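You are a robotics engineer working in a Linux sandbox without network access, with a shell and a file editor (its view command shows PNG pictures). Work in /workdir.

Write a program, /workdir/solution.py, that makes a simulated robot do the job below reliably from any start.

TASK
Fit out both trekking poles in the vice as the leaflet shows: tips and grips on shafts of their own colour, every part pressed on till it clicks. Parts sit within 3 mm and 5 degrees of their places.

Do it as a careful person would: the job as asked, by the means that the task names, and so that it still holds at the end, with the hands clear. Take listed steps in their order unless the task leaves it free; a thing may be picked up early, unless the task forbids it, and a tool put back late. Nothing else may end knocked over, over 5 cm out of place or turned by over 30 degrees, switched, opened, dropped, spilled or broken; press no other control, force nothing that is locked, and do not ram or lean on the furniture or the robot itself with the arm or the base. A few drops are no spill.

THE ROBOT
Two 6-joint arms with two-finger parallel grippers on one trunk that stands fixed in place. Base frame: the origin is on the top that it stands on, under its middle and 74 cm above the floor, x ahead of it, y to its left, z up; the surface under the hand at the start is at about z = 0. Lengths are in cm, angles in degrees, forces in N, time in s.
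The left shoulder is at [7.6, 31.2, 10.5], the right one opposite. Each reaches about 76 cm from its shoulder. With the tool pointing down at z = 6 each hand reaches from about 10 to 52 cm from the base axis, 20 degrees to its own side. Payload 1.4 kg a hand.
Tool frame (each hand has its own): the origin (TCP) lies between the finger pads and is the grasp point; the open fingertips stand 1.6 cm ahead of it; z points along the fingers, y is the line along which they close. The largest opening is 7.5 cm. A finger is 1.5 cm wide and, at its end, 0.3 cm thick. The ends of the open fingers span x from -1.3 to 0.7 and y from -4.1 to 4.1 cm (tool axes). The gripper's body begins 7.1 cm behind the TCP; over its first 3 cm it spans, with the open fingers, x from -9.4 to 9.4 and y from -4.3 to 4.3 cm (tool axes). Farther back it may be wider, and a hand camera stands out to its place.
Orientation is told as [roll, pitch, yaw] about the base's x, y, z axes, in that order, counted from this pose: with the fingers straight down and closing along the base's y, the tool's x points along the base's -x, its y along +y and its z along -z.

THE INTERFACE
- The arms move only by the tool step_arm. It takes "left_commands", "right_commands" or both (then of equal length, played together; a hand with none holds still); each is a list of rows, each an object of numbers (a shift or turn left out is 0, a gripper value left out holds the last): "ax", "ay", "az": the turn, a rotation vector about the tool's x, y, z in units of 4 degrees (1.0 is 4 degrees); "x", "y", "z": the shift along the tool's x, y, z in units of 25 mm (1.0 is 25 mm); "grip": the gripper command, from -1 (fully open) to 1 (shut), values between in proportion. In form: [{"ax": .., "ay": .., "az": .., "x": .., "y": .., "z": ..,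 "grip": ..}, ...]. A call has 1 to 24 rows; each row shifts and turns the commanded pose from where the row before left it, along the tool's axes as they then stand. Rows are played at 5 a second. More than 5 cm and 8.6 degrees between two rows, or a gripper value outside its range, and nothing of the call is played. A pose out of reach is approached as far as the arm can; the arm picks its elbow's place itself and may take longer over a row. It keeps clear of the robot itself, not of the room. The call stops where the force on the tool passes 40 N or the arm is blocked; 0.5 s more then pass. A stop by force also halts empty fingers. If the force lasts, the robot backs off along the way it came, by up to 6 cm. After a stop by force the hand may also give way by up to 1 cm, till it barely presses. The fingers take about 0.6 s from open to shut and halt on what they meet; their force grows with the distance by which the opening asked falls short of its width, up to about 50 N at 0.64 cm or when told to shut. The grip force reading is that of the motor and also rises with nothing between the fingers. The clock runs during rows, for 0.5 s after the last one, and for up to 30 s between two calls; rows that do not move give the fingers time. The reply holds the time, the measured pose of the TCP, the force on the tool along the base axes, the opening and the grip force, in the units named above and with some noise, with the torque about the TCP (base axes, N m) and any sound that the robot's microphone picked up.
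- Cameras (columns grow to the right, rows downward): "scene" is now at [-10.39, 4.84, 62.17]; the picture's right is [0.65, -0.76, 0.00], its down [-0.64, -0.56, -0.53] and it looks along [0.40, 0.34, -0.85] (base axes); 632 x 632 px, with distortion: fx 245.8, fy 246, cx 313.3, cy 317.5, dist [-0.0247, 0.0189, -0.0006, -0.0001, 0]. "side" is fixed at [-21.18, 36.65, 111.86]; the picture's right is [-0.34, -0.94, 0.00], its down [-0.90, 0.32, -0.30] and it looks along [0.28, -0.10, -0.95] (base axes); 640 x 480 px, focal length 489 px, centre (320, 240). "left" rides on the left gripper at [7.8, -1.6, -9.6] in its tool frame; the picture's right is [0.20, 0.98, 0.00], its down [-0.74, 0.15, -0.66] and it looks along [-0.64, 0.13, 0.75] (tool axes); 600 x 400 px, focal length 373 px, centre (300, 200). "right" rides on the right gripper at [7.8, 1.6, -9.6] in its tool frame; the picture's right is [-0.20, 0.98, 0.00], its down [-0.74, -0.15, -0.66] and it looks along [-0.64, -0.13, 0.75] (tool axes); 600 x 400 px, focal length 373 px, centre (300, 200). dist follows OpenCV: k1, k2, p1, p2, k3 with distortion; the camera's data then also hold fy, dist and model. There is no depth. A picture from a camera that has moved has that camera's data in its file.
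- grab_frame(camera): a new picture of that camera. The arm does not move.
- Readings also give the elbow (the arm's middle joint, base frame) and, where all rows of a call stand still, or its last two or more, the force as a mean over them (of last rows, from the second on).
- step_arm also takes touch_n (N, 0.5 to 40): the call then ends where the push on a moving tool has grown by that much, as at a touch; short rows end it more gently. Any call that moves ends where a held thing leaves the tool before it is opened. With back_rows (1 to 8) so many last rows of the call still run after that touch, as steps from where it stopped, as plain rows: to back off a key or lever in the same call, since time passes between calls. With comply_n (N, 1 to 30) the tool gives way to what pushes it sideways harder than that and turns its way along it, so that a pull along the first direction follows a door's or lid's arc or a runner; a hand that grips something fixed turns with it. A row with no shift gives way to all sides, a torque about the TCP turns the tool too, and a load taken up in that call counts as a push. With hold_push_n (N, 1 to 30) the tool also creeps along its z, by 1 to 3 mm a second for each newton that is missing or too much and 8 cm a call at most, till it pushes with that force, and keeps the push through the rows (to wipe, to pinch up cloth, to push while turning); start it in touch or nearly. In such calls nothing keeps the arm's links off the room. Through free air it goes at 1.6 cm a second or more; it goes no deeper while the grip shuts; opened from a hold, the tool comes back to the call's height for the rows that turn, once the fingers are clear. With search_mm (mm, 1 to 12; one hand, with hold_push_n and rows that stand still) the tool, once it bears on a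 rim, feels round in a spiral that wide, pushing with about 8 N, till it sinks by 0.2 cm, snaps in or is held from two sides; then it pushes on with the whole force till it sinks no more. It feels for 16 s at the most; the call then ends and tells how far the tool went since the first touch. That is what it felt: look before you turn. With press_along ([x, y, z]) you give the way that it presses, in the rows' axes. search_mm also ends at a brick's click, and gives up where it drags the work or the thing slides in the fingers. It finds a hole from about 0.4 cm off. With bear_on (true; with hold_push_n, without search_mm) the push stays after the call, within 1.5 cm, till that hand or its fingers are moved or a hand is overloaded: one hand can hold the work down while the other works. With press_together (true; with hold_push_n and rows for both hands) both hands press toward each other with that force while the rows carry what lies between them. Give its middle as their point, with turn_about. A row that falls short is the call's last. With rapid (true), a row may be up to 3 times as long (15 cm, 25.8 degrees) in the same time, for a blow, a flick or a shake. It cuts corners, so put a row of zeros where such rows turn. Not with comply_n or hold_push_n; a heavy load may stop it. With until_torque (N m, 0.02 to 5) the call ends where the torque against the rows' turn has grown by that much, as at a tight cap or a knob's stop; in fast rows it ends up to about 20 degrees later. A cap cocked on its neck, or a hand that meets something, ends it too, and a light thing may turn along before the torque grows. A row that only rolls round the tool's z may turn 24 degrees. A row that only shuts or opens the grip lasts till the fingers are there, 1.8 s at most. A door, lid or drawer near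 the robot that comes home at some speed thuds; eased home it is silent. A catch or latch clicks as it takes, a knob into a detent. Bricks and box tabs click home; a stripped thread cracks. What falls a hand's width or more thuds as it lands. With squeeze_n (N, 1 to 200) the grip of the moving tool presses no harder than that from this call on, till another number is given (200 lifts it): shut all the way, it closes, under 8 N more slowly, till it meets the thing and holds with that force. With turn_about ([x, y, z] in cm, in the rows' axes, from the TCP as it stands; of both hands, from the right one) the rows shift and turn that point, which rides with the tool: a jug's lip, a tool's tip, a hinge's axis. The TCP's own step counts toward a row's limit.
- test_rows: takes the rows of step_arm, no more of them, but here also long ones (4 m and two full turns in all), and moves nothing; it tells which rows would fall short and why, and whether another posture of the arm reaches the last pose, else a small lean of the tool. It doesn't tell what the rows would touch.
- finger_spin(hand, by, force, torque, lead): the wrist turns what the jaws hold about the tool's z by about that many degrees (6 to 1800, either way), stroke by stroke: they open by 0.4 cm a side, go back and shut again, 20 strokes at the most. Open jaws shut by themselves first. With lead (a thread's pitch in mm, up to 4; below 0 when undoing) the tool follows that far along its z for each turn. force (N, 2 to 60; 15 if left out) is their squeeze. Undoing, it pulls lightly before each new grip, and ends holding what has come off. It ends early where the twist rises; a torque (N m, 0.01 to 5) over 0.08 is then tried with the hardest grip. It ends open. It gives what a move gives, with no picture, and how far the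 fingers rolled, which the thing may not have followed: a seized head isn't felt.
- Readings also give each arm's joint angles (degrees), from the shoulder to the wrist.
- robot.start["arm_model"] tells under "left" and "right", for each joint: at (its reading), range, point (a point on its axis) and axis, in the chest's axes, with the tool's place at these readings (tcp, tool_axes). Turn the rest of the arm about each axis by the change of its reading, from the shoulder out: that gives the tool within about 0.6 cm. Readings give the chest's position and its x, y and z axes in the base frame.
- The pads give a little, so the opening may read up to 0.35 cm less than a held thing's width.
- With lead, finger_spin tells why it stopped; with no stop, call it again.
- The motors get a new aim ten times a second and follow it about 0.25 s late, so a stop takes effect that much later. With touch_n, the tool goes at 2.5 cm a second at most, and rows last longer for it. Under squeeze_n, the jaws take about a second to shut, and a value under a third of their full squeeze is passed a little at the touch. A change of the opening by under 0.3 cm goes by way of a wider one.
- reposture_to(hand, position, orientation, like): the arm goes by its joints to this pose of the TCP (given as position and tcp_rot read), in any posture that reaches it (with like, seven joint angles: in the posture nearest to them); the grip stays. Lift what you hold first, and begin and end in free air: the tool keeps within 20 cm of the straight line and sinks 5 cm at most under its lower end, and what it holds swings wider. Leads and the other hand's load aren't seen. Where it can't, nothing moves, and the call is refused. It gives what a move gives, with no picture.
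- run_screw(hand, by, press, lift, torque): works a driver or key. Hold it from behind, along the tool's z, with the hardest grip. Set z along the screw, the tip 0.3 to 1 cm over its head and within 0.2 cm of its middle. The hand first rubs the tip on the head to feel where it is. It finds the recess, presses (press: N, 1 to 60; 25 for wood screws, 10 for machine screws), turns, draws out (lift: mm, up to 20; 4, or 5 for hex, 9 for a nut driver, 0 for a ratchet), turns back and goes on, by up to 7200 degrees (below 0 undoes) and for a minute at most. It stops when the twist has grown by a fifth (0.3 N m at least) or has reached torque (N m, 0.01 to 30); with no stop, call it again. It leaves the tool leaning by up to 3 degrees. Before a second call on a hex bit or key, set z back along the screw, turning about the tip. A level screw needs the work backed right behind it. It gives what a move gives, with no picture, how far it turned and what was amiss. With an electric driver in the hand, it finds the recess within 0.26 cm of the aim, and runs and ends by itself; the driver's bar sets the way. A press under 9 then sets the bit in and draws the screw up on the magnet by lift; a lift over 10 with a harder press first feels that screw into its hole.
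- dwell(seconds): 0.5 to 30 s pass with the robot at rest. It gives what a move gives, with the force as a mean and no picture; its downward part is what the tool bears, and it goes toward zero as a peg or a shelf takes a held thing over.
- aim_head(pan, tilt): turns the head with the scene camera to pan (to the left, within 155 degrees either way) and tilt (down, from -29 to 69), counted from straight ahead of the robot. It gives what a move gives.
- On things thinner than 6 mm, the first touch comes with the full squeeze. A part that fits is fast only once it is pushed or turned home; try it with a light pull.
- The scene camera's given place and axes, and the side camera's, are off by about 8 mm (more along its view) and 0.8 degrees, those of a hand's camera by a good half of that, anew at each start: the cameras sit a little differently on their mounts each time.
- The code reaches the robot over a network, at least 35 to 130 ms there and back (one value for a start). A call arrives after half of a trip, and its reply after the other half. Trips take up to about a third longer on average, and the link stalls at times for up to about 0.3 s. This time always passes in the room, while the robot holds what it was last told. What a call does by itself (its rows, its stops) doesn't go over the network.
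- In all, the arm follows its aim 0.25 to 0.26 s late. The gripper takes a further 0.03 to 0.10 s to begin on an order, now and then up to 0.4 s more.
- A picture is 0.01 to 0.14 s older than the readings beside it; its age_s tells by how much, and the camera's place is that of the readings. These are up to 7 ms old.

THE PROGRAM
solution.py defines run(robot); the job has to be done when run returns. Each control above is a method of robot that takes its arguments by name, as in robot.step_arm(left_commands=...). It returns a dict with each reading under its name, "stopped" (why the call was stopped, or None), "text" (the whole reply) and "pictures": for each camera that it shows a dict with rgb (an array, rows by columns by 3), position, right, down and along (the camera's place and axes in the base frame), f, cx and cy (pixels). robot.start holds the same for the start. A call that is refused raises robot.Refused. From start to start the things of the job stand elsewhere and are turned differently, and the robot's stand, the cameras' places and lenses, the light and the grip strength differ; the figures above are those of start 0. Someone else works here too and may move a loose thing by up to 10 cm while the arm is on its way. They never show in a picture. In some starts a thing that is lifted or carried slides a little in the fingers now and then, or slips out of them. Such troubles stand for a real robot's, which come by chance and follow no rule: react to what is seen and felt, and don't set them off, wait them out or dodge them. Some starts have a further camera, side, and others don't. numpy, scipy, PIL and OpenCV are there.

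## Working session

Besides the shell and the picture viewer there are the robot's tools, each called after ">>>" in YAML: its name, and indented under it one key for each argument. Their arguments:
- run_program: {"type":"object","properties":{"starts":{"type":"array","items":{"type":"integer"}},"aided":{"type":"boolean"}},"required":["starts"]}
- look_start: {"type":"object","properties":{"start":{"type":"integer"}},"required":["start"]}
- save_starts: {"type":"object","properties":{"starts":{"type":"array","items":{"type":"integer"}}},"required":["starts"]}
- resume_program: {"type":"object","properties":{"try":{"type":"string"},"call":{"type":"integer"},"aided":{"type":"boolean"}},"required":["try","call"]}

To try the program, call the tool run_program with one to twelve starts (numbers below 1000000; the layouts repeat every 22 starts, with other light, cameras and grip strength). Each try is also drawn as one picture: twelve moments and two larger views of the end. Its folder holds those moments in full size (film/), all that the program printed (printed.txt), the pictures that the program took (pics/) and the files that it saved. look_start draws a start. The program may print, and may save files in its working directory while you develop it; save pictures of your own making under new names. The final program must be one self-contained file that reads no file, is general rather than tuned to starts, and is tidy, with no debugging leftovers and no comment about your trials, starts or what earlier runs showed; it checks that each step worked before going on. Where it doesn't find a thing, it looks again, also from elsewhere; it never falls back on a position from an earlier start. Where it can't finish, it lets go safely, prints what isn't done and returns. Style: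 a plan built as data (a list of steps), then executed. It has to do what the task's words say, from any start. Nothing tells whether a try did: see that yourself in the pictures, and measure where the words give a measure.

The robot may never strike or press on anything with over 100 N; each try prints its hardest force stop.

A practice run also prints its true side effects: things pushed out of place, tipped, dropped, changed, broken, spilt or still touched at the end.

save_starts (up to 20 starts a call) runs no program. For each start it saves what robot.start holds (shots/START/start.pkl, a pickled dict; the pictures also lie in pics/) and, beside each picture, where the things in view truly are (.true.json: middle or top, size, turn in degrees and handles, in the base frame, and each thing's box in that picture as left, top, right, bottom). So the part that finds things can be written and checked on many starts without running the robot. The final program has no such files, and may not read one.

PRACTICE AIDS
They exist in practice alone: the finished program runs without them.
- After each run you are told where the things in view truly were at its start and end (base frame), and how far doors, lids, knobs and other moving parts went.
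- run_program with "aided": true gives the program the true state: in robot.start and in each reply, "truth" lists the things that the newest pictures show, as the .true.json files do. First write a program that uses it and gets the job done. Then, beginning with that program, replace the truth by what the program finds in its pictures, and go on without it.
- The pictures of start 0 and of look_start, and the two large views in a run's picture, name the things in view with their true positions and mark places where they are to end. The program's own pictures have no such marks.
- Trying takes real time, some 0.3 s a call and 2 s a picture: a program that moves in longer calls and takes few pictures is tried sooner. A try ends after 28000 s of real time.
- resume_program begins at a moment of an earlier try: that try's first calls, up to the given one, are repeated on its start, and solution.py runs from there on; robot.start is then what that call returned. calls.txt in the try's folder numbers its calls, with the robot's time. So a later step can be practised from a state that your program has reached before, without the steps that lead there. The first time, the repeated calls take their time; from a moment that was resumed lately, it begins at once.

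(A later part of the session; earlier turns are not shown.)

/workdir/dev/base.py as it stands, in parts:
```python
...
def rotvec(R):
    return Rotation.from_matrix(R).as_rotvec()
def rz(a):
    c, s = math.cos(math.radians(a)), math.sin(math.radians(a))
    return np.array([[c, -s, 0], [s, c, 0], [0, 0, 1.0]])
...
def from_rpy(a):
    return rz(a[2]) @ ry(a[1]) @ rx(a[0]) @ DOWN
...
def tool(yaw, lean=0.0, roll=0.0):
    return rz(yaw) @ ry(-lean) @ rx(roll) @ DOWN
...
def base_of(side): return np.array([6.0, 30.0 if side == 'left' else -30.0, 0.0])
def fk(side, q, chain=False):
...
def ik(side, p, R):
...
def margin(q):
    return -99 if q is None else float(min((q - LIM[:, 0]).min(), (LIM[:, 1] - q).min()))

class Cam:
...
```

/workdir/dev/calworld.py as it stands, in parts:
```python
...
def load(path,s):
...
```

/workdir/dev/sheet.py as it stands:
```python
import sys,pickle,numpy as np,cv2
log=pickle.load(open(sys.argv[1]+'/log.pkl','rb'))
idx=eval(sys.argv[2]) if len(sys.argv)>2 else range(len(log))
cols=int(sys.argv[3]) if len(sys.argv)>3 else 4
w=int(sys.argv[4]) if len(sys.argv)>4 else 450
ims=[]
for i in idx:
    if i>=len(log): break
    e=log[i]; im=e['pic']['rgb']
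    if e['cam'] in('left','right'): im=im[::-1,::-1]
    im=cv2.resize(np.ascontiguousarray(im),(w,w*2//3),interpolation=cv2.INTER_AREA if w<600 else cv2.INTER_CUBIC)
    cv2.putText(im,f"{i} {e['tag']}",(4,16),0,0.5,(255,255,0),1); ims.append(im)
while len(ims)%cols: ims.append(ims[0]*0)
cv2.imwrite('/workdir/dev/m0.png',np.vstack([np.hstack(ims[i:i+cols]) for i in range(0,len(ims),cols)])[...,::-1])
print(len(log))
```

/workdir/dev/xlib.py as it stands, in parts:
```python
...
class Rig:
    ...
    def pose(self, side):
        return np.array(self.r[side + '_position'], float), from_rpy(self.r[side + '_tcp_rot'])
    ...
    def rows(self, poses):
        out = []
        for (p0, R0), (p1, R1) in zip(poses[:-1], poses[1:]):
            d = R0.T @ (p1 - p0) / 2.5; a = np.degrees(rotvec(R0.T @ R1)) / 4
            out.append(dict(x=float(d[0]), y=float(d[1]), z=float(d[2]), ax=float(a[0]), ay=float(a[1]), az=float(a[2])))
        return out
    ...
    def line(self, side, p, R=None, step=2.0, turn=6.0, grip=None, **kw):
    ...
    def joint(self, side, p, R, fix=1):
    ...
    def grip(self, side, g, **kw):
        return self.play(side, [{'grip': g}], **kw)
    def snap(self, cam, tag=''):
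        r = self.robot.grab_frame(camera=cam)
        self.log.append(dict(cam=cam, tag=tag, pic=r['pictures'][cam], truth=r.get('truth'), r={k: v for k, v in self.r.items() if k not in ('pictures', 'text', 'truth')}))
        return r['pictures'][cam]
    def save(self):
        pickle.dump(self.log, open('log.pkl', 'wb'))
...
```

```bash
cd /workdir; export OMP_NUM_THREADS=1; cat > dev/x3.py <<'E'

def run(robot):
    g = Rig(robot)
    try:
        g.line('left', [20, 42, 16.5])
        g.joint('left', np.array([22, 25, 18.5]), tool(-18, 15))
        g.joint('left', np.array([32, 0, 26.0]), tool(-49, 40))
        g.joint('right', np.array([24, -19, 26.0]), tool(50, 50))
        for q6, q5, gv in ((0, 90, -1), (90, 90, -1), (-90, 90, -1), (-90, 90, 0.3), (0, 130, 0.3), (90, 130, 0.3), (0, 40, 0.3), (0, 40, -1)):
            g.joint('left', *fk('left', np.array([47, 8, 100, -18, q5, q6])), fix=0)
            g.grip('left', gv)
            g.snap('right', f'{q6} {q5}')
    finally:
        g.save()
E
cat dev/base.py dev/xlib.py dev/x3.py > solution.py; python3 - <<'E'
exec(open('dev/base.py').read())
for q6,q5 in ((0,90),(90,90),(0,130),(0,40)):
    p,R=fk('left', np.array([47, 8, 100, -18, q5, q6])); print(p.round(1),R[:,2].round(2),R[:,0].round(2))
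E
```

```text
[ 43.4 -10.1  30.4] [ 0.68 -0.73 -0.  ] [-0.  0. -1.]
[ 40.2 -13.1  34.8] [ 0.68 -0.73 -0.  ] [-0.73 -0.68 -0.  ]
[48.6  0.  30.4] [ 0.99 -0.12 -0.  ] [-0.  0. -1.]
[ 30.  -14.5  30.4] [-0.12 -0.99 -0.  ] [-0.  0. -1.]
```

```bash
cd /workdir; sed -i 's/(0, 40, 0.3), (0, 40, -1)/(0, 58, 0.3), (0, 58, -1)/; s/\[24, -19, 26.0\]/[23, -21, 27.0]/' dev/x3.py; cat dev/base.py dev/xlib.py dev/x3.py > solution.py
```

```text
(no output)
```

>>> run_program:
  starts: [0]

```text
start 0: the program ran to its end; ended at 47 s after 43 calls; force stops 0; side effects: none; picture: runs/008_start0/film.png
truly, at the start (base frame, cm): red pole tip middle [8.2, 52.4, 4.6], turned -105.0 degrees; mud basket middle [15.0, 56.8, 1.8], turned -105.0 degrees; rubber foot middle [8.8, 58.4, 2.8], turned -105.0 degrees; red pole grip middle [14.4, 50.7, 7.0], turned -105.0 degrees; grip cap middle [3.2, 56.3, 2.0], turned -105.0 degrees; blue pole tip middle [17.2, -1.8, 4.6], turned -70.0 degrees; mud basket middle [24.4, -5.6, 1.8], turned -70.0 degrees; rubber foot middle [18.3, -7.8, 2.8], turned -70.0 degrees; blue pole grip middle [23.3, 0.4, 7.0], turned -70.0 degrees; grip cap middle [12.6, -6.1, 2.0], turned -70.0 degrees; leaflet middle [37.2, 34.2, 13.3], turned -86.0 degrees; left peg board middle [9.9, 55.0, 1.3], turned -105.0 degrees; right peg board middle [19.2, -4.3, 1.3], turned -70.0 degrees
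truly, at the end (base frame, cm): red pole tip middle [8.2, 52.4, 4.6], turned -105.0 degrees; mud basket middle [15.0, 56.8, 1.8], turned -105.0 degrees; rubber foot middle [8.8, 58.4, 2.8], turned -105.0 degrees; red pole grip middle [14.4, 50.7, 7.0], turned -105.0 degrees; grip cap middle [3.2, 56.3, 2.0], turned -105.0 degrees; blue pole tip middle [17.2, -1.8, 4.6], turned -70.0 degrees; mud basket middle [24.4, -5.6, 1.8], turned -70.0 degrees; rubber foot middle [18.3, -7.8, 2.8], turned -70.0 degrees; blue pole grip middle [23.3, 0.4, 7.0], turned -70.0 degrees; grip cap middle [12.6, -6.1, 2.0], turned -70.0 degrees; right peg board middle [19.2, -4.3, 1.3], turned -70.0 degrees
arrived left [22.  25.  18.5] err [ 0.05 -0.12 -0.05] [-0.18  0.06 -0.05] q [ 17.5 -24.5 109.1  80.4  89.7  -0.4] F [1.2, -0.1, 1.5]
arrived left [32.  0. 26.] err [-0.15  0.19 -0.19] [ 0.6   0.22 -0.01] q [49.2  5.6 73.8 61.1 90.3  0. ] F [-1.5, 2.5, -3.1]
arrived right [ 23. -21.  27.] err [ 0.09 -0.08 -0.1 ] [-0.   0.  -0.2] q [  7.2 -37.9 104.6  72.1  58.8 -30.6] F [0.6, -0.8, 1.8]
arrived left [ 43.41 -10.12  30.38] err [-0.07  0.03  0.02] [-0.05  0.19  0.3 ] q [ 47.1   7.9 100.  -17.8  90.4   0.2] F [-0.8, 0.6, 0.7]
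arrived left [ 40.2  -13.12  34.78] err [ 0.01 -0.03 -0.1 ] [-0.15 -0.14 -0.1 ] q [ 47.    8.1 100.3 -18.5  89.9  90. ] F [0.5, -0.4, 0.6]
arrived left [46.63 -7.12 34.78] err [ 0.12 -0.11  0.07] [-0.14  0.01 -0.2 ] q [ 46.9   8.3  99.6 -18.   89.8 -89.9] F [-0.9, 0.4, -0.6]
arrived left [46.63 -7.12 34.78] err [-0.03  0.   -0.21] [ 0.08  0.21 -0.2 ] q [ 46.9   8.  100.4 -18.2  89.7 -89.9] F [1.4, -1.6, 1.4]
arrived left [48.58  0.01 30.38] err [ 0.   -0.   -0.02] [ 0.2  -0.22  0.1 ] q [ 47.1   8.  100.3 -18.6 130.1  -0.5] F [0.7, -1.3, 1.1]
arrived left [48.04 -4.35 34.78] err [-0.01  0.13  0.04] [-0.1   0.01  0.2 ] q [ 47.    7.8 100.1 -18.  130.1  90.1] F [1.7, -0.2, 0.8]
arrived left [ 35.25 -14.28  30.38] err [ 0.02 -0.05  0.07] [-0.07 -0.07  0.1 ] q [ 47.1   8.   99.9 -18.1  58.2   0. ] F [-1.4, 1.2, -0.8]
arrived left [ 35.25 -14.28  30.38] err [ 0.02 -0.01 -0.04] [-0.  -0.   0.2] q [ 47.    8.  100.1 -18.1  58.2   0. ] F [-0.9, -0.2, 0.6]
```

```bash
cd /workdir; python3 dev/sheet.py $(ls -d runs/*_start0 | tail -1) "range(8)" 3 600
```

```text
8
```

View /workdir/dev/m0.png

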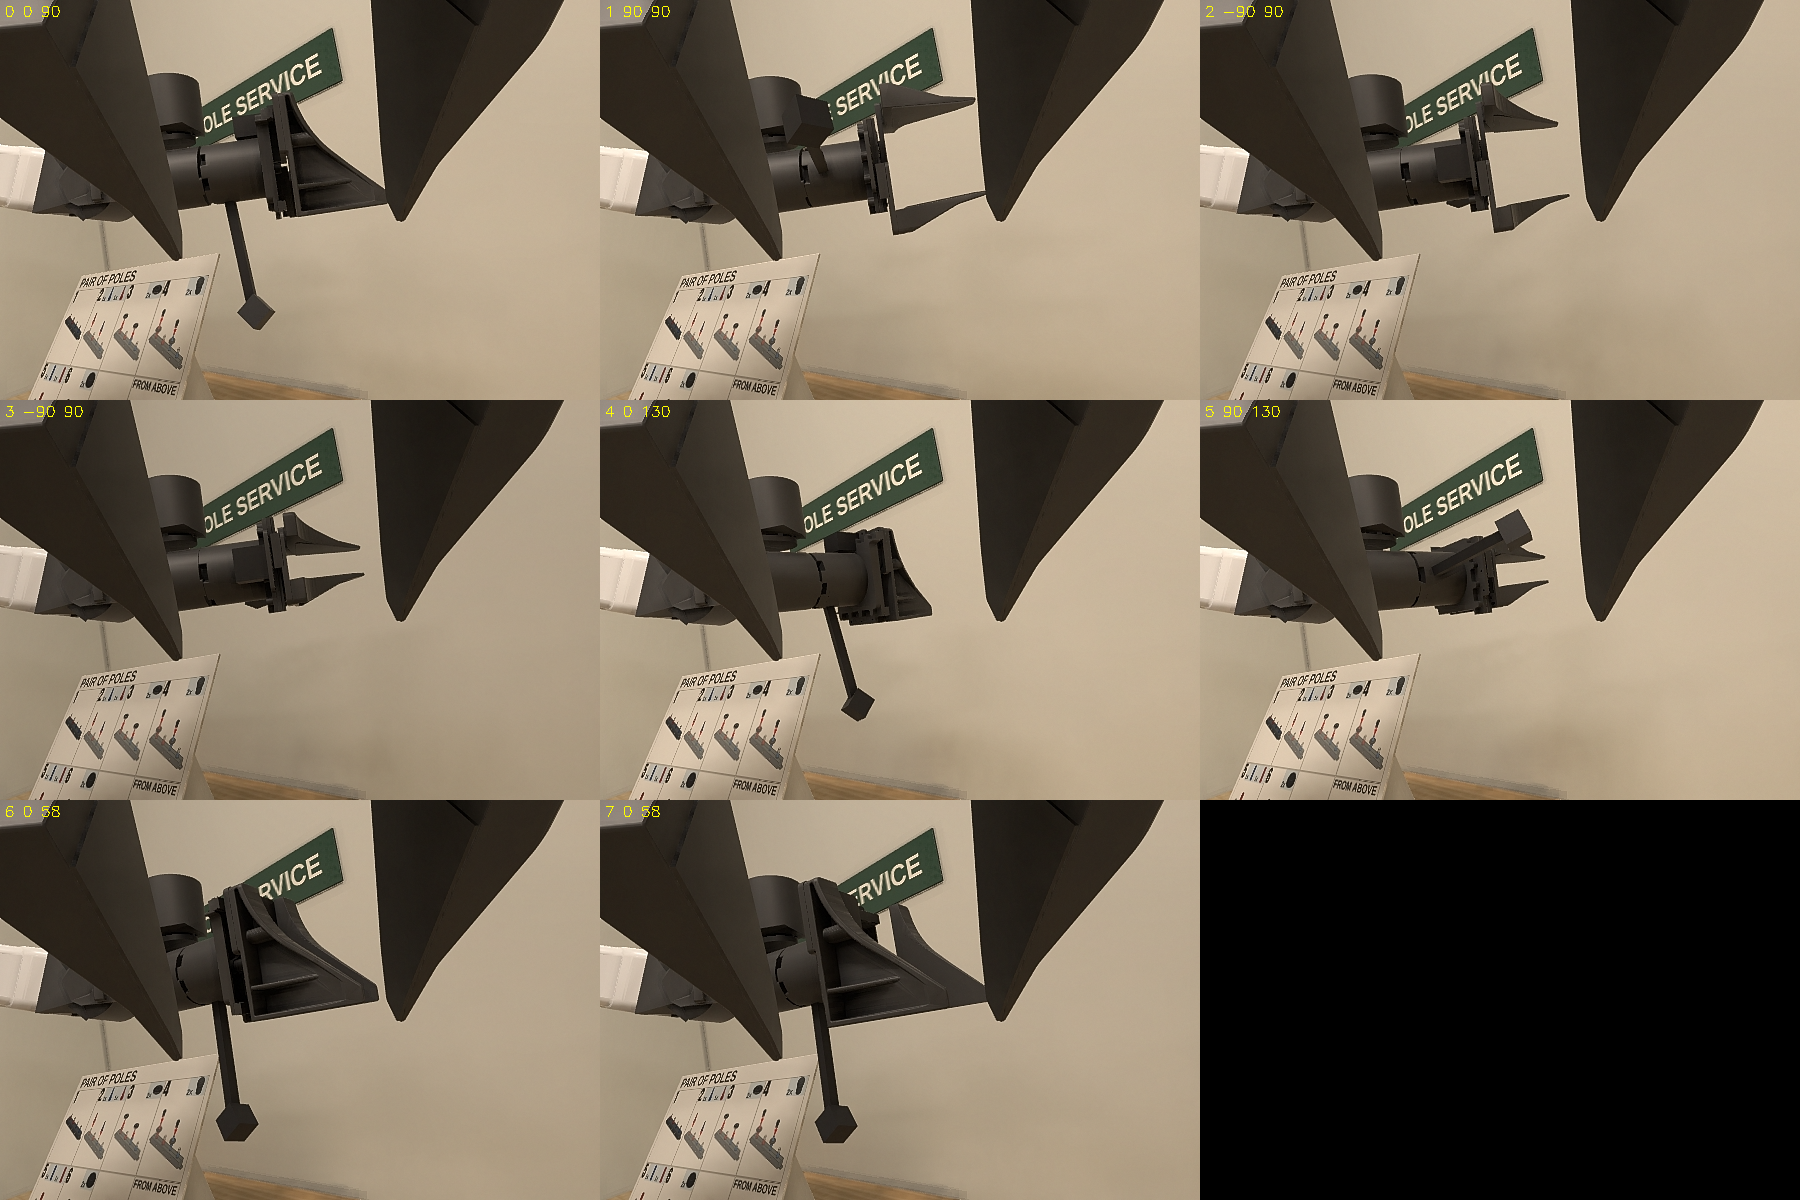

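```bash
cd /workdir; export OMP_NUM_THREADS=1; cat > dev/x4.py <<'E'

def run(robot):
    g = Rig(robot); s = 'left'; b = base_of(s); out = []
    g.line('left', [20, 42, 16.5])
    g.joint('left', np.array([24, 30, 18.5]), tool(0, 15))
    q0 = ik(s, *g.pose(s))
    for az in (0, -90, 95):
      for r in (8, 9, 10, 11, 12, 14, 16, 19):
        for z in (3, 7, 10, 14, 17, 20):
            for lean in (-8, 0, 10, 20):
                if az and (lean not in (0,) or z > 10 or r < 11): continue
                p = b + rz(az) @ [r, 0, z]
                q1 = ik(s, p, tool(az, lean))
                if margin(q1) < 0: continue
                for sg in (1, -1):
                    qm = q0.copy(); qm[0] = q1[0]
                    poses = [fk(s, q0 + (qm - q0) * t) for t in np.linspace(0, 1, 3)] + [fk(s, qm + (q1 - qm) * t) for t in np.linspace(0, 1, 5)[1:]] + [(p, tool(az + sg * 6 * k, lean)) for k in range(1, 19)]
                    t = robot.test_rows(left_commands=g.rows(poses))
                    out.append((az, r, z, lean, sg, {k: v for k, v in t.items() if k != 'pictures'}))
    pickle.dump(out, open('self.pkl', 'wb'))
    print(len(out), out[5])
E
cat dev/base.py dev/xlib.py dev/x4.py > solution.py
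```

```text
(no output)
```

>>> run_program:
  starts: [0]
  aided: true

```text
start 0: the program ran to its end; ended at 60 s after 354 calls; force stops 0; side effects: none; picture: runs/009_start0/film.png
truly, at the start (base frame, cm): red pole tip middle [8.2, 52.4, 4.6], turned -105.0 degrees; mud basket middle [15.0, 56.8, 1.8], turned -105.0 degrees; rubber foot middle [8.8, 58.4, 2.8], turned -105.0 degrees; red pole grip middle [14.4, 50.7, 7.0], turned -105.0 degrees; grip cap middle [3.2, 56.3, 2.0], turned -105.0 degrees; blue pole tip middle [17.2, -1.8, 4.6], turned -70.0 degrees; mud basket middle [24.4, -5.6, 1.8], turned -70.0 degrees; rubber foot middle [18.3, -7.8, 2.8], turned -70.0 degrees; blue pole grip middle [23.3, 0.4, 7.0], turned -70.0 degrees; grip cap middle [12.6, -6.1, 2.0], turned -70.0 degrees; leaflet middle [37.2, 34.2, 13.3], turned -86.0 degrees; left peg board middle [9.9, 55.0, 1.3], turned -105.0 degrees; right peg board middle [19.2, -4.3, 1.3], turned -70.0 degrees
truly, at the end (base frame, cm): red pole tip middle [8.2, 52.4, 4.6], turned -105.0 degrees; mud basket middle [15.0, 56.8, 1.8], turned -105.0 degrees; rubber foot middle [8.8, 58.4, 2.8], turned -105.0 degrees; red pole grip middle [14.4, 50.7, 7.0], turned -105.0 degrees; grip cap middle [3.2, 56.3, 2.0], turned -105.0 degrees; blue pole tip middle [17.2, -1.8, 4.6], turned -70.0 degrees; mud basket middle [24.4, -5.6, 1.8], turned -70.0 degrees; rubber foot middle [18.3, -7.8, 2.8], turned -70.0 degrees; blue pole grip middle [23.3, 0.4, 7.0], turned -70.0 degrees; grip cap middle [12.6, -6.1, 2.0], turned -70.0 degrees; leaflet middle [37.2, 34.2, 13.3], turned -86.0 degrees; left peg board middle [9.9, 55.0, 1.3], turned -105.0 degrees; right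 peg board middle [19.2, -4.3, 1.3], turned -70.0 degrees
arrived left [24.  30.  18.5] err [ 0.06 -0.01 -0.06] [-0.1   0.5  -0.03] q [ -0.1 -21.6 107.4  79.6  89.8  -0.1] F [1.4, -0.7, 2.1]
350 (0, 8, 3, 10, -1, {'stopped': None, 'text': "left hand would fall short: row 5, 6, 7, 8, 9, 10, 11, 12, 13, 14, 15, 16, 17, 18, 19, 20, 21, 22, 23, 24 (row 5: the arm would meet the robot's body; short by 4.1 cm and 1.0 degrees; no clear posture reaches the last pose from here)", 'left hand would fall short': "row 5, 6, 7, 8, 9, 10, 11, 12, 13, 14, 15, 16, 17, 18, 19, 20, 21, 22, 23, 24 (row 5: the arm would meet the robot's body; short by 4.1 cm and 1.0 degrees; no clear posture reaches the last pose from here)", 'truth': [{'name': 'red pole tip', 'centre': [8.2, 52.4, 4.6], 'size': [2.3, 2.2, 7.2], 'yaw': -105.0, 'tilt': 0, 'foot_top_z': [1.0, 8.2]}, {'name': 'mud basket', 'centre': [15.0, 56.8, 1.8], 'size': [5.1, 4.8, 1.6], 'yaw': -105.0, 'tilt': 0, 'foot_top_z': [1.0, 2.6]}, {'name': 'rubber foot', 'centre': [8.8, 58.4, 2.8], 'size': [2.6, 2.6, 3.6], 'yaw': -105.0, 'tilt': 0, 'foot_top_z': [1.0, 4.6]}, {'name': 'red pole grip', 'centre': [14.4, 50.7, 7.0], 'size': [3.7, 3.5, 11.9], 'yaw': -105.0, 'tilt': 0, 'foot_top_z': [1.0, 12.9]}, {'name': 'grip cap', 'centre': [3.2, 56.3, 2.0], 'size': [3.6, 3.6, 2.0], 'yaw': -105.0, 'tilt': 0, 'foot_top_z': [1.0, 3.0]}, {'name': 'blue pole tip', 'centre': [17.2, -1.8, 4.6], 'size': [2.3, 2.2, 7.2], 'yaw': -70.0, 'tilt': 0, 'foot_top_z': [1.0, 8.2]}, {'name': 'mud basket', 'centre': [24.4, -5.6, 1.8], 'size': [5.1, 4.8, 1.6], 'yaw': -70.0, 'tilt': 0, 'foot_top_z': [1.0, 2.6]}, {'name': 'rubber foot', 'centre': [18.3, -7.8, 2.8], 'size': [2.6, 2.6, 3.6], 'yaw': -70.0, 'tilt': 0, 'foot_top_z': [1.0, 4.6]}, {'name': 'blue pole grip', 'centre':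 [23.3, 0.4, 7.0], 'size': [3.7, 3.5, 11.9], 'yaw': -70.0, 'tilt': 0, 'foot_top_z': [1.0, 12.9]}, {'name': 'grip cap', 'centre': [12.6, -6.1, 2.0], 'size': [3.6, 3.6, 2.0], 'yaw': -70.0, 'tilt': 0, 'foot_top_z': [1.0, 3.0]}, {'name': 'leaflet', 'centre': [37.2, 34.2, 13.3], 'size': [42.0, 19.3, 26.5], 'yaw': -86.0, 'tilt': 0, 'foot_top_z': [0.0, 26.5]}, {'name': 'left peg board', 'centre': [9.9, 55.0, 1.3], 'size': [13.0, 19.0, 2.6], 'yaw': -105.0, 'tilt': 0, 'foot_top_z': [0.0, 2.6]}, {'name': 'right peg board', 'centre': [19.2, -4.3, 1.3], 'size': [13.0, 19.0, 2.6], 'yaw': -70.0, 'tilt': 0, 'foot_top_z': [0.0, 2.6]}]})
```

```bash
cd /workdir; export OMP_NUM_THREADS=1; python3 - <<'E'
import pickle,re
exec(open('dev/base.py').read())
out=pickle.load(open('runs/009_start0/self.pkl','rb'))
T={}
why=set()
for az,r,z,lean,sg,t in out:
    m=t.get('left hand would fall short')
    if not m: v='ok'
    else:
        k=re.search(r'\(row (\d+): ([^;]*);',m); why.add(k.group(2)); row=int(k.group(1)); v=str((row-6)*6)+('' if 'body' in k.group(2) else '*') if row>6 else 'X'
    T.setdefault((az,lean,r),{}).setdefault(z,[]).append(v)
print(why)
for k in sorted(T): print(k,' '.join(f"z{z}:{'/'.join(v)}" for z,v in T[k].items()))
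E
```

```text
{"the arm would meet the robot's body", 'joint 4 at its end (1 is at the shoulder)'}
(-90, 0, 11) z3:X/X z7:X/X z10:66/72
(-90, 0, 12) z3:X/X z7:X/X z10:ok/ok
(-90, 0, 14) z3:X/X z7:48/12 z10:ok/ok
(-90, 0, 16) z3:72/6 z7:ok/ok z10:ok/ok
(-90, 0, 19) z3:X/X z7:X/X z10:ok/ok
(0, -8, 8) z3:X/X z7:X/X z10:X/X
(0, -8, 9) z3:X/X z7:X/X z10:X/X
(0, -8, 10) z3:X/X z7:X/X z10:54/6
(0, -8, 11) z3:X/X z7:X/X z10:72/90
(0, -8, 12) z3:X/X z7:78/6 z10:108/ok z14:90*/90*
(0, -8, 14) z3:X/X z7:ok/ok z10:ok/ok z14:ok/ok
(0, -8, 16) z3:ok/ok z7:ok/ok z10:ok/ok z14:ok/ok
(0, -8, 19) z3:ok/ok z7:ok/ok z10:ok/ok z14:ok/ok
(0, 0, 8) z3:X/X z7:X/X z10:X/X
(0, 0, 9) z3:X/X z7:X/X z10:X/X z14:48*/48*
(0, 0, 10) z3:X/X z7:X/X z10:X/X z14:66/66*
(0, 0, 11) z3:X/X z7:X/X z10:66/6 z14:84*/84*
(0, 0, 12) z3:X/X z7:X/X z10:ok/ok z14:96*/96*
(0, 0, 14) z3:X/X z7:ok/6 z10:ok/ok z14:ok/ok
(0, 0, 16) z3:X/X z7:ok/ok z10:ok/ok z14:ok/ok z17:54*/54*
(0, 0, 19) z3:ok/ok z7:ok/ok z10:ok/ok z14:ok/ok z17:102*/102*
(0, 10, 8) z3:X/X z7:X/X z10:X/X z14:42/36
(0, 10, 9) z3:X/X z7:X/X z10:X/X z14:54/48
(0, 10, 10) z3:X/X z7:X/X z10:X/X z14:72/66
(0, 10, 11) z3:X/X z7:X/X z10:X/X z14:84*/84* z17:36*/36*
(0, 10, 12) z3:X/X z7:X/X z10:X/X z14:90*/90* z17:48*/48*
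(0, 10, 14) z3:X/X z7:X/X z10:ok/ok z14:102*/102* z17:66*/66*
(0, 10, 16) z3:X/X z7:X/X z10:ok/ok z14:ok/ok z17:78*/78* z20:24*/24*
(0, 10, 19) z3:ok/ok z7:ok/ok z10:ok/ok z14:ok/ok z17:90*/90* z20:48*/48*
(0, 20, 8) z3:X/X z7:X/X z10:X/X z14:48*/6 z17:24*/24*
(0, 20, 9) z3:X/X z7:X/X z10:X/X z14:60*/6 z17:36*/36*
(0, 20, 10) z3:X/X z7:X/X z10:X/X z14:66*/66* z17:42*/42*
(0, 20, 11) z3:X/X z7:X/X z10:X/X z14:72*/72* z17:54*/54* z20:18*/18*
(0, 20, 12) z3:X/X z7:X/X z10:X/X z14:78*/78* z17:60*/60* z20:30*/30*
(0, 20, 14) z3:X/X z7:X/X z10:X/X z14:90*/90* z17:72*/72* z20:48*/48*
(0, 20, 16) z3:X/X z7:X/X z10:X/X z14:102*/102* z17:78*/78* z20:54*/54*
(0, 20, 19) z3:X/X z7:ok/6 z10:ok/ok z14:108*/108* z17:84*/84* z20:66*/66*
(95, 0, 11) z3:X/X z7:X/X z10:72/12
(95, 0, 12) z3:X/X z7:X/X z10:ok/ok
(95, 0, 14) z3:X/X z7:60/12 z10:ok/ok
(95, 0, 16) z3:84/6 z7:ok/ok z10:ok/ok
(95, 0, 19) z3:ok/ok z7:ok/ok z10:ok/ok
```

```bash
cd /workdir; export OMP_NUM_THREADS=1; cat > dev/x4.py <<'E'

def run(robot):
    g = Rig(robot); s = 'left'; b = base_of(s); out = []
    g.line('left', [20, 42, 16.5])
    g.joint('left', np.array([24, 30, 18.5]), tool(0, 15))
    q0 = ik(s, *g.pose(s))
    for gv in (-1, 0.4):
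      g.grip(s, gv)
      for az in (0, 90):
        for z in (2.5, 4, 7, 8.5, 10, 12):
            for lean in (-20, -10, 0, 10):
                if (az or gv > 0) and lean: continue
                for yaw in (-90, -75, -60, -45, -30, -15, 0, 15, 30, 45, 60, 75, 90):
                    R = tool(az + yaw, lean)
                    q1 = ik(s, b + rz(az) @ [21, 0, z], R)
                    if margin(q1) < 0: continue
                    poses = [fk(s, q0 + (q1 - q0) * t) for t in np.linspace(0, 1, 4)] + [(b + rz(az) @ [r, 0, z], R) for r in np.arange(18, 7.9, -0.5)]
                    t = robot.test_rows(left_commands=g.rows(poses))
                    out.append((gv, az, z, lean, yaw, t.get('left hand would fall short')))
    pickle.dump(out, open('self.pkl', 'wb'))
E
cat dev/base.py dev/xlib.py dev/x4.py > solution.py
```

```text
(no output)
```

>>> run_program:
  starts: [0]
  aided: true

```text
start 0: the program ran to its end; ended at 93 s after 549 calls; force stops 0; side effects: none; picture: runs/010_start0/film.png
truly, at the start (base frame, cm): red pole tip middle [8.2, 52.4, 4.6], turned -105.0 degrees; mud basket middle [15.0, 56.8, 1.8], turned -105.0 degrees; rubber foot middle [8.8, 58.4, 2.8], turned -105.0 degrees; red pole grip middle [14.4, 50.7, 7.0], turned -105.0 degrees; grip cap middle [3.2, 56.3, 2.0], turned -105.0 degrees; blue pole tip middle [17.2, -1.8, 4.6], turned -70.0 degrees; mud basket middle [24.4, -5.6, 1.8], turned -70.0 degrees; rubber foot middle [18.3, -7.8, 2.8], turned -70.0 degrees; blue pole grip middle [23.3, 0.4, 7.0], turned -70.0 degrees; grip cap middle [12.6, -6.1, 2.0], turned -70.0 degrees; leaflet middle [37.2, 34.2, 13.3], turned -86.0 degrees; left peg board middle [9.9, 55.0, 1.3], turned -105.0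 degrees; right peg board middle [19.2, -4.3, 1.3], turned -70.0 degrees
truly, at the end (base frame, cm): red pole tip middle [8.2, 52.4, 4.6], turned -105.0 degrees; mud basket middle [15.0, 56.8, 1.8], turned -105.0 degrees; rubber foot middle [8.8, 58.4, 2.8], turned -105.0 degrees; red pole grip middle [14.4, 50.7, 7.0], turned -105.0 degrees; grip cap middle [3.2, 56.3, 2.0], turned -105.0 degrees; blue pole tip middle [17.2, -1.8, 4.6], turned -70.0 degrees; mud basket middle [24.4, -5.6, 1.8], turned -70.0 degrees; rubber foot middle [18.3, -7.8, 2.8], turned -70.0 degrees; blue pole grip middle [23.3, 0.4, 7.0], turned -70.0 degrees; grip cap middle [12.6, -6.1, 2.0], turned -70.0 degrees; leaflet middle [37.2, 34.2, 13.3], turned -86.0 degrees; left peg board middle [9.9, 55.0, 1.3], turned -105.0 degrees; right peg board middle [19.2, -4.3, 1.3], turned -70.0 degrees
arrived left [24.  30.  18.5] err [ 0.09 -0.07 -0.08] [-0.1   0.3  -0.03] q [  0.1 -21.7 107.6  79.4  89.9   0.1] F [1.2, 0.2, 1.7]
```

```bash
cd /workdir; export OMP_NUM_THREADS=1; python3 - <<'E'
import pickle,re,glob
out=pickle.load(open(sorted(glob.glob('runs/*_start0/self.pkl'))[-1],'rb'))
T={}
for gv,az,z,lean,yaw,m in out:
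    if not m: v='  ok '
    else:
        k=re.search(r'\(row (\d+): ([^;]*);',m); row=int(k.group(1)); v=f'{18-(row-5)*.5:4.1f}'+(' ' if 'body' in k.group(2) else '*') if row>4 else '  X  '
    T.setdefault((gv,az,lean,z),{})[yaw]=v
Y=range(-90,91,15)
print(' '*22,' '.join(f'{y:4d} ' for y in Y))
for k in sorted(T): print(f'{str(k):22s}',' '.join(T[k].get(y,'  -  ') for y in Y))
E
```

```text
                        -90   -75   -60   -45   -30   -15     0    15    30    45    60    75    90 
(-1, 0, -20, 2.5)      12.5  11.5  10.0  12.0  12.5  12.5  12.0  10.0    ok    ok   9.0  11.0  12.5 
(-1, 0, -20, 4)        12.5  12.0  10.0  11.0  12.0  12.0  11.5   9.5    ok    ok  10.0  11.5  13.0 
(-1, 0, -20, 7)        12.0  11.5  10.5   9.0  10.0  10.5  10.0    ok    ok   9.0  10.5  11.5  12.5 
(-1, 0, -20, 8.5)      12.0  11.0  10.5   9.5   9.5  10.0   9.0    ok   8.5   9.5  10.5  11.0  11.5 
(-1, 0, -20, 10)       11.0  10.5  10.5  10.0   9.0   9.0   8.5    ok   9.0  10.0  10.5  11.0  11.0 
(-1, 0, -20, 12)       10.5* 10.0* 10.5  10.5  10.5*   -     -     -   10.5* 10.5  10.5  10.5  10.5 
(-1, 0, -10, 2.5)      12.5  12.5  11.0  12.5  14.5  14.5  14.0  11.5   8.5   8.5  11.0  12.5  13.0 
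(-1, 0, -10, 4)        13.0  12.5  11.5  12.0  13.5  14.0  13.5  11.0    ok   9.0  11.0  12.5  13.0 
(-1, 0, -10, 7)        12.0  12.0  11.0  10.0  11.5  11.5  11.0    ok    ok   9.5  11.0  12.0  12.5 
(-1, 0, -10, 8.5)      11.5  11.5  11.0  10.0  10.0  10.5  10.5    ok   8.5  10.0  11.0  11.5  12.0 
(-1, 0, -10, 10)       11.0  11.0  10.5  10.0   9.0   9.5   9.5    ok   9.0  10.0  11.0  11.0  11.0 
(-1, 0, -10, 12)       10.5  10.5  10.5  10.0   9.0    ok    ok    ok   9.0  10.0  10.5  11.0  11.0 
(-1, 0, 0, 2.5)        13.0  13.0  12.0  12.0  15.5  16.5  16.5  13.0   9.0  10.0  12.0  13.0  13.0 
(-1, 0, 0, 4)          13.0  13.0  12.0  11.5  15.0  16.0  16.0  12.5   8.5  10.0  12.0  13.0  13.0 
(-1, 0, 0, 7)          12.5  12.5  11.5  10.0  13.0  14.0  13.5  10.0   8.5  10.0  11.5  12.5  12.5 
(-1, 0, 0, 8.5)        12.0  12.0  11.5  10.0  11.0  12.0  11.5    ok   8.5  10.0  11.0  12.0  12.0 
(-1, 0, 0, 10)         11.0  11.0  11.0  10.0   9.0  10.5  10.5    ok   8.5  10.0  11.0  11.5  11.5 
(-1, 0, 0, 12)         11.0  11.0  10.5  10.0   9.0   8.5   8.5    ok   8.5   9.5  10.5  11.0  11.0 
(-1, 0, 10, 2.5)       13.0  13.0  13.0  13.0  17.0    X     X   15.5  11.5  11.5  13.0  13.5  13.5 
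(-1, 0, 10, 4)         13.0  13.5  13.0  12.0  16.5  18.0  18.0  15.0  10.0  11.5  13.0  13.5  13.5 
(-1, 0, 10, 7)         12.5  13.0  12.5  11.0  15.0  16.5  16.5  11.5   9.5  11.0  12.5  13.0  12.5 
(-1, 0, 10, 8.5)       12.0  12.0  12.0  10.5  13.0  15.5  15.0    ok   9.0  10.5  11.5  12.0  12.0 
(-1, 0, 10, 10)        11.5  11.5  11.0  10.0   9.0  13.0  12.5    ok   8.5  10.0  11.0  11.5  11.5 
(-1, 0, 10, 12)        11.0  11.0  10.5   9.5   8.5  10.0   9.5    ok    ok   9.5  10.5  11.0  11.0 
(-1, 90, 0, 2.5)       16.5  16.5  15.5  14.0  15.5  16.0  16.0  13.0  12.5  14.0  15.5  16.0  16.5 
(-1, 90, 0, 4)         16.0  16.0  15.0  13.5  15.0  16.0  15.5  12.5  12.5  14.0  15.0  15.5  16.0 
(-1, 90, 0, 7)         15.0  15.0  15.0  13.5  13.0  14.0  13.5  11.0  12.5  13.5  14.5  15.0  15.0 
(-1, 90, 0, 8.5)       12.0  11.5  11.0  10.0  11.0  12.0  11.5    ok   8.5   9.5  11.0  12.0  12.0 
(-1, 90, 0, 10)        11.0  11.0  10.5  10.0   9.0  10.5  10.5    ok   8.5   9.5  10.5  11.0  11.0 
(-1, 90, 0, 12)        10.5  10.5  10.5   9.5   8.5   8.5   8.5    ok   8.5   9.5  10.5  10.5  10.5 
(0.4, 0, 0, 2.5)       10.5  10.5  10.0  12.0  15.5  16.5  16.5  13.0   9.0   9.5  10.5  11.0  11.0 
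(0.4, 0, 0, 4)         10.5  10.5  10.5  11.5  15.0  16.0  16.0  12.5   8.5   9.5  10.0  11.0  11.0 
(0.4, 0, 0, 7)          9.5   9.5   9.5  10.0  13.0  14.0  13.5  10.0   8.5   9.0   9.5  10.0  10.0 
(0.4, 0, 0, 8.5)        9.0   9.0   9.0   9.0  11.0  12.0  11.5    ok   8.5   9.0   9.0   9.5   9.5 
(0.4, 0, 0, 10)         8.5   8.5   8.5   8.5   9.0  10.5  10.5    ok    ok   8.5   8.5   8.5   8.5 
(0.4, 0, 0, 12)         9.0*   ok    ok    ok    ok   8.5   8.5    ok    ok   8.5   8.5   8.5   9.0*
(0.4, 90, 0, 2.5)      13.5  13.5  13.5  13.0  15.5  16.0  16.0  13.0  12.5  13.0  13.5  14.0  13.5 
(0.4, 90, 0, 4)        13.0  13.0  13.0  13.0  15.0  16.0  15.5  12.5  12.5  13.0  13.0  13.0  13.0 
(0.4, 90, 0, 7)        12.5  12.5  12.5  12.5  13.0  14.0  13.5  12.0  12.5  12.5  12.5  12.5  12.5 
(0.4, 90, 0, 8.5)       9.0   9.0   9.0   8.5  11.0  12.0  11.5    ok    ok   8.5   9.0   9.0   9.0 
(0.4, 90, 0, 10)        8.5   8.5   8.5   8.5   9.0  10.5  10.5    ok    ok   8.5   8.5   8.5   8.5 
(0.4, 90, 0, 12)        9.0*   ok    ok    ok    ok   8.5   8.5    ok    ok    ok   8.5    ok   9.0*
```

```bash
cd /workdir; export OMP_NUM_THREADS=1; python3 - <<'E'
import pickle
exec(open('dev/base.py').read())
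np.set_printoptions(precision=4,suppress=True,linewidth=200)
log=pickle.load(open('runs/006_start7/log.pkl','rb'))
for e in log[8:30:2]:
    h=e['cam']; c=Cam(e['pic']); p=np.array(e['r'][h+'_position']); R=from_rpy(e['r'][h+'_tcp_rot'])
    print(h,(c.p-p)@R,np.degrees(rotvec(R.T@c.R)),e['pic']['age_s'])
print(e['pic']['position'],e['pic']['right'],e['r'])
s=pickle.load(open('shots/7/start.pkl','rb')); print(s.keys()); print(s['arm_model']['right'])
E
```

```text
right [ 7.8594  1.5644 -9.8559] [-29.4685 -36.1642  96.7998] 0.016
right [ 7.8301  1.5588 -9.8385] [-29.5796 -36.1258  96.7999] 0.043
right [ 7.8548  1.6284 -9.8088] [-29.5334 -36.0268  96.6954] 0.026
right [ 7.8332  1.5709 -9.8055] [-29.5109 -36.1139  96.8827] 0.03
right [ 7.8966  1.5597 -9.8396] [-29.4835 -36.1708  96.8227] 0.038
right [ 7.894   1.5693 -9.8395] [-29.4764 -36.1738  96.8394] 0.04
right [ 7.894   1.5693 -9.8395] [-29.4764 -36.1738  96.8394] 0.019
right [ 7.9003  1.6119 -9.8497] [-29.5743 -36.159   96.8063] 0.045
right [ 7.8362  1.6298 -9.8296] [-29.5468 -36.2329  96.8318] 0.024
right [ 7.8674  1.6395 -9.8322] [-29.6195 -36.1284  96.5846] 0.016
right [ 7.8597  1.6602 -9.8743] [-29.6152 -36.2587  96.7798] 0.041
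[  8.15 -26.5   22.46] [-0.0966  0.9952 -0.016 ] {'stopped': None, 'clock': 45.9, 'left_position': [39.77, 29.76, 13.02], 'left_tcp_rot': [-0.2, 0.1, 0.1], 'left_force': [0.7, -1.3, -0.1], 'left_ft_torque': [-0.01, -0.05, 0.0], 'left_gripper_width': 7.53, 'left_finger_force': 0.0, 'left_joint angles': [0.3, 24.9, 0.0, 72.9, 82.3, 89.8, 0.4], 'left_elbow': [18.88, 30.25, 34.29], 'right_position': [16.86, -25.85, 13.2], 'right_tcp_rot': [-1.8, -3.9, 17.3], 'right_force': [0.3, -0.6, -1.6], 'right_ft_torque': [-0.02, -0.05, 0.06], 'right_gripper_width': 7.48, 'right_finger_force': 0.0, 'right_joint angles': [22.1, -28.3, 0.0, 123.6, 81.0, 92.1, 4.8], 'right_elbow': [-3.59, -33.99, 33.79], "right joints allow a turn about the tool's z of": [110.0, -120.0], 'chest position': [0.0, -0.02, 10.5], 'chest axes': [[1.0, 0.0, 0.0], [0.0, 1.0, 0.0], [0.0, 0.0, 1.0]], 'head pan, tilt': [-22.5, 63.0]}
dict_keys(['stopped', 'text', 'clock', 'left_position', 'left_tcp_rot', 'left_force', 'left_ft_torque', 'left_gripper_width', 'left_finger_force', 'left_joint angles', 'left_elbow', 'right_position', 'right_tcp_rot', 'right_force', 'right_ft_torque', 'right_gripper_width', 'right_finger_force', 'right_joint angles', 'right_elbow', 'chest position', 'chest axes', 'head pan, tilt', 'pictures', 'arm_model'])
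{'at': [11.48, 3.76, 0.0, 99.45, 76.42, 90.31, 11.84], 'range': [[-148.0, 173.0], [-88.0, 118.0], [0.0, 0.0], [2.0, 175.0], [-88.0, 88.0], [2.0, 178.0], [-118.0, 118.0]], 'point': [[6.0, -30.0, -4.09], [7.96, -29.6, 0.0], [7.96, -29.6, 0.0], [9.65, -29.26, 26.35], [34.37, -24.24, 26.59], [38.29, -23.44, 19.22], [34.45, -24.24, 15.66]], 'axis': [[0.0, 0.0, 1.0], [-0.1989, 0.98, 0.0], [0.0, 0.0, 0.0], [-0.1989, 0.98, 0.0], [-0.1989, 0.98, 0.0], [-0.98, -0.1989, -0.0065], [0.0075, -0.0041, -1.0]], 'slides': [False, False, False, False, False, False, False], 'tcp': [30.15, -24.27, 2.53], 'tool_axes': [[-1.0, 0.0065, -0.0075], [0.0065, 1.0, -0.004], [0.0075, -0.0041, -1.0]]}
```

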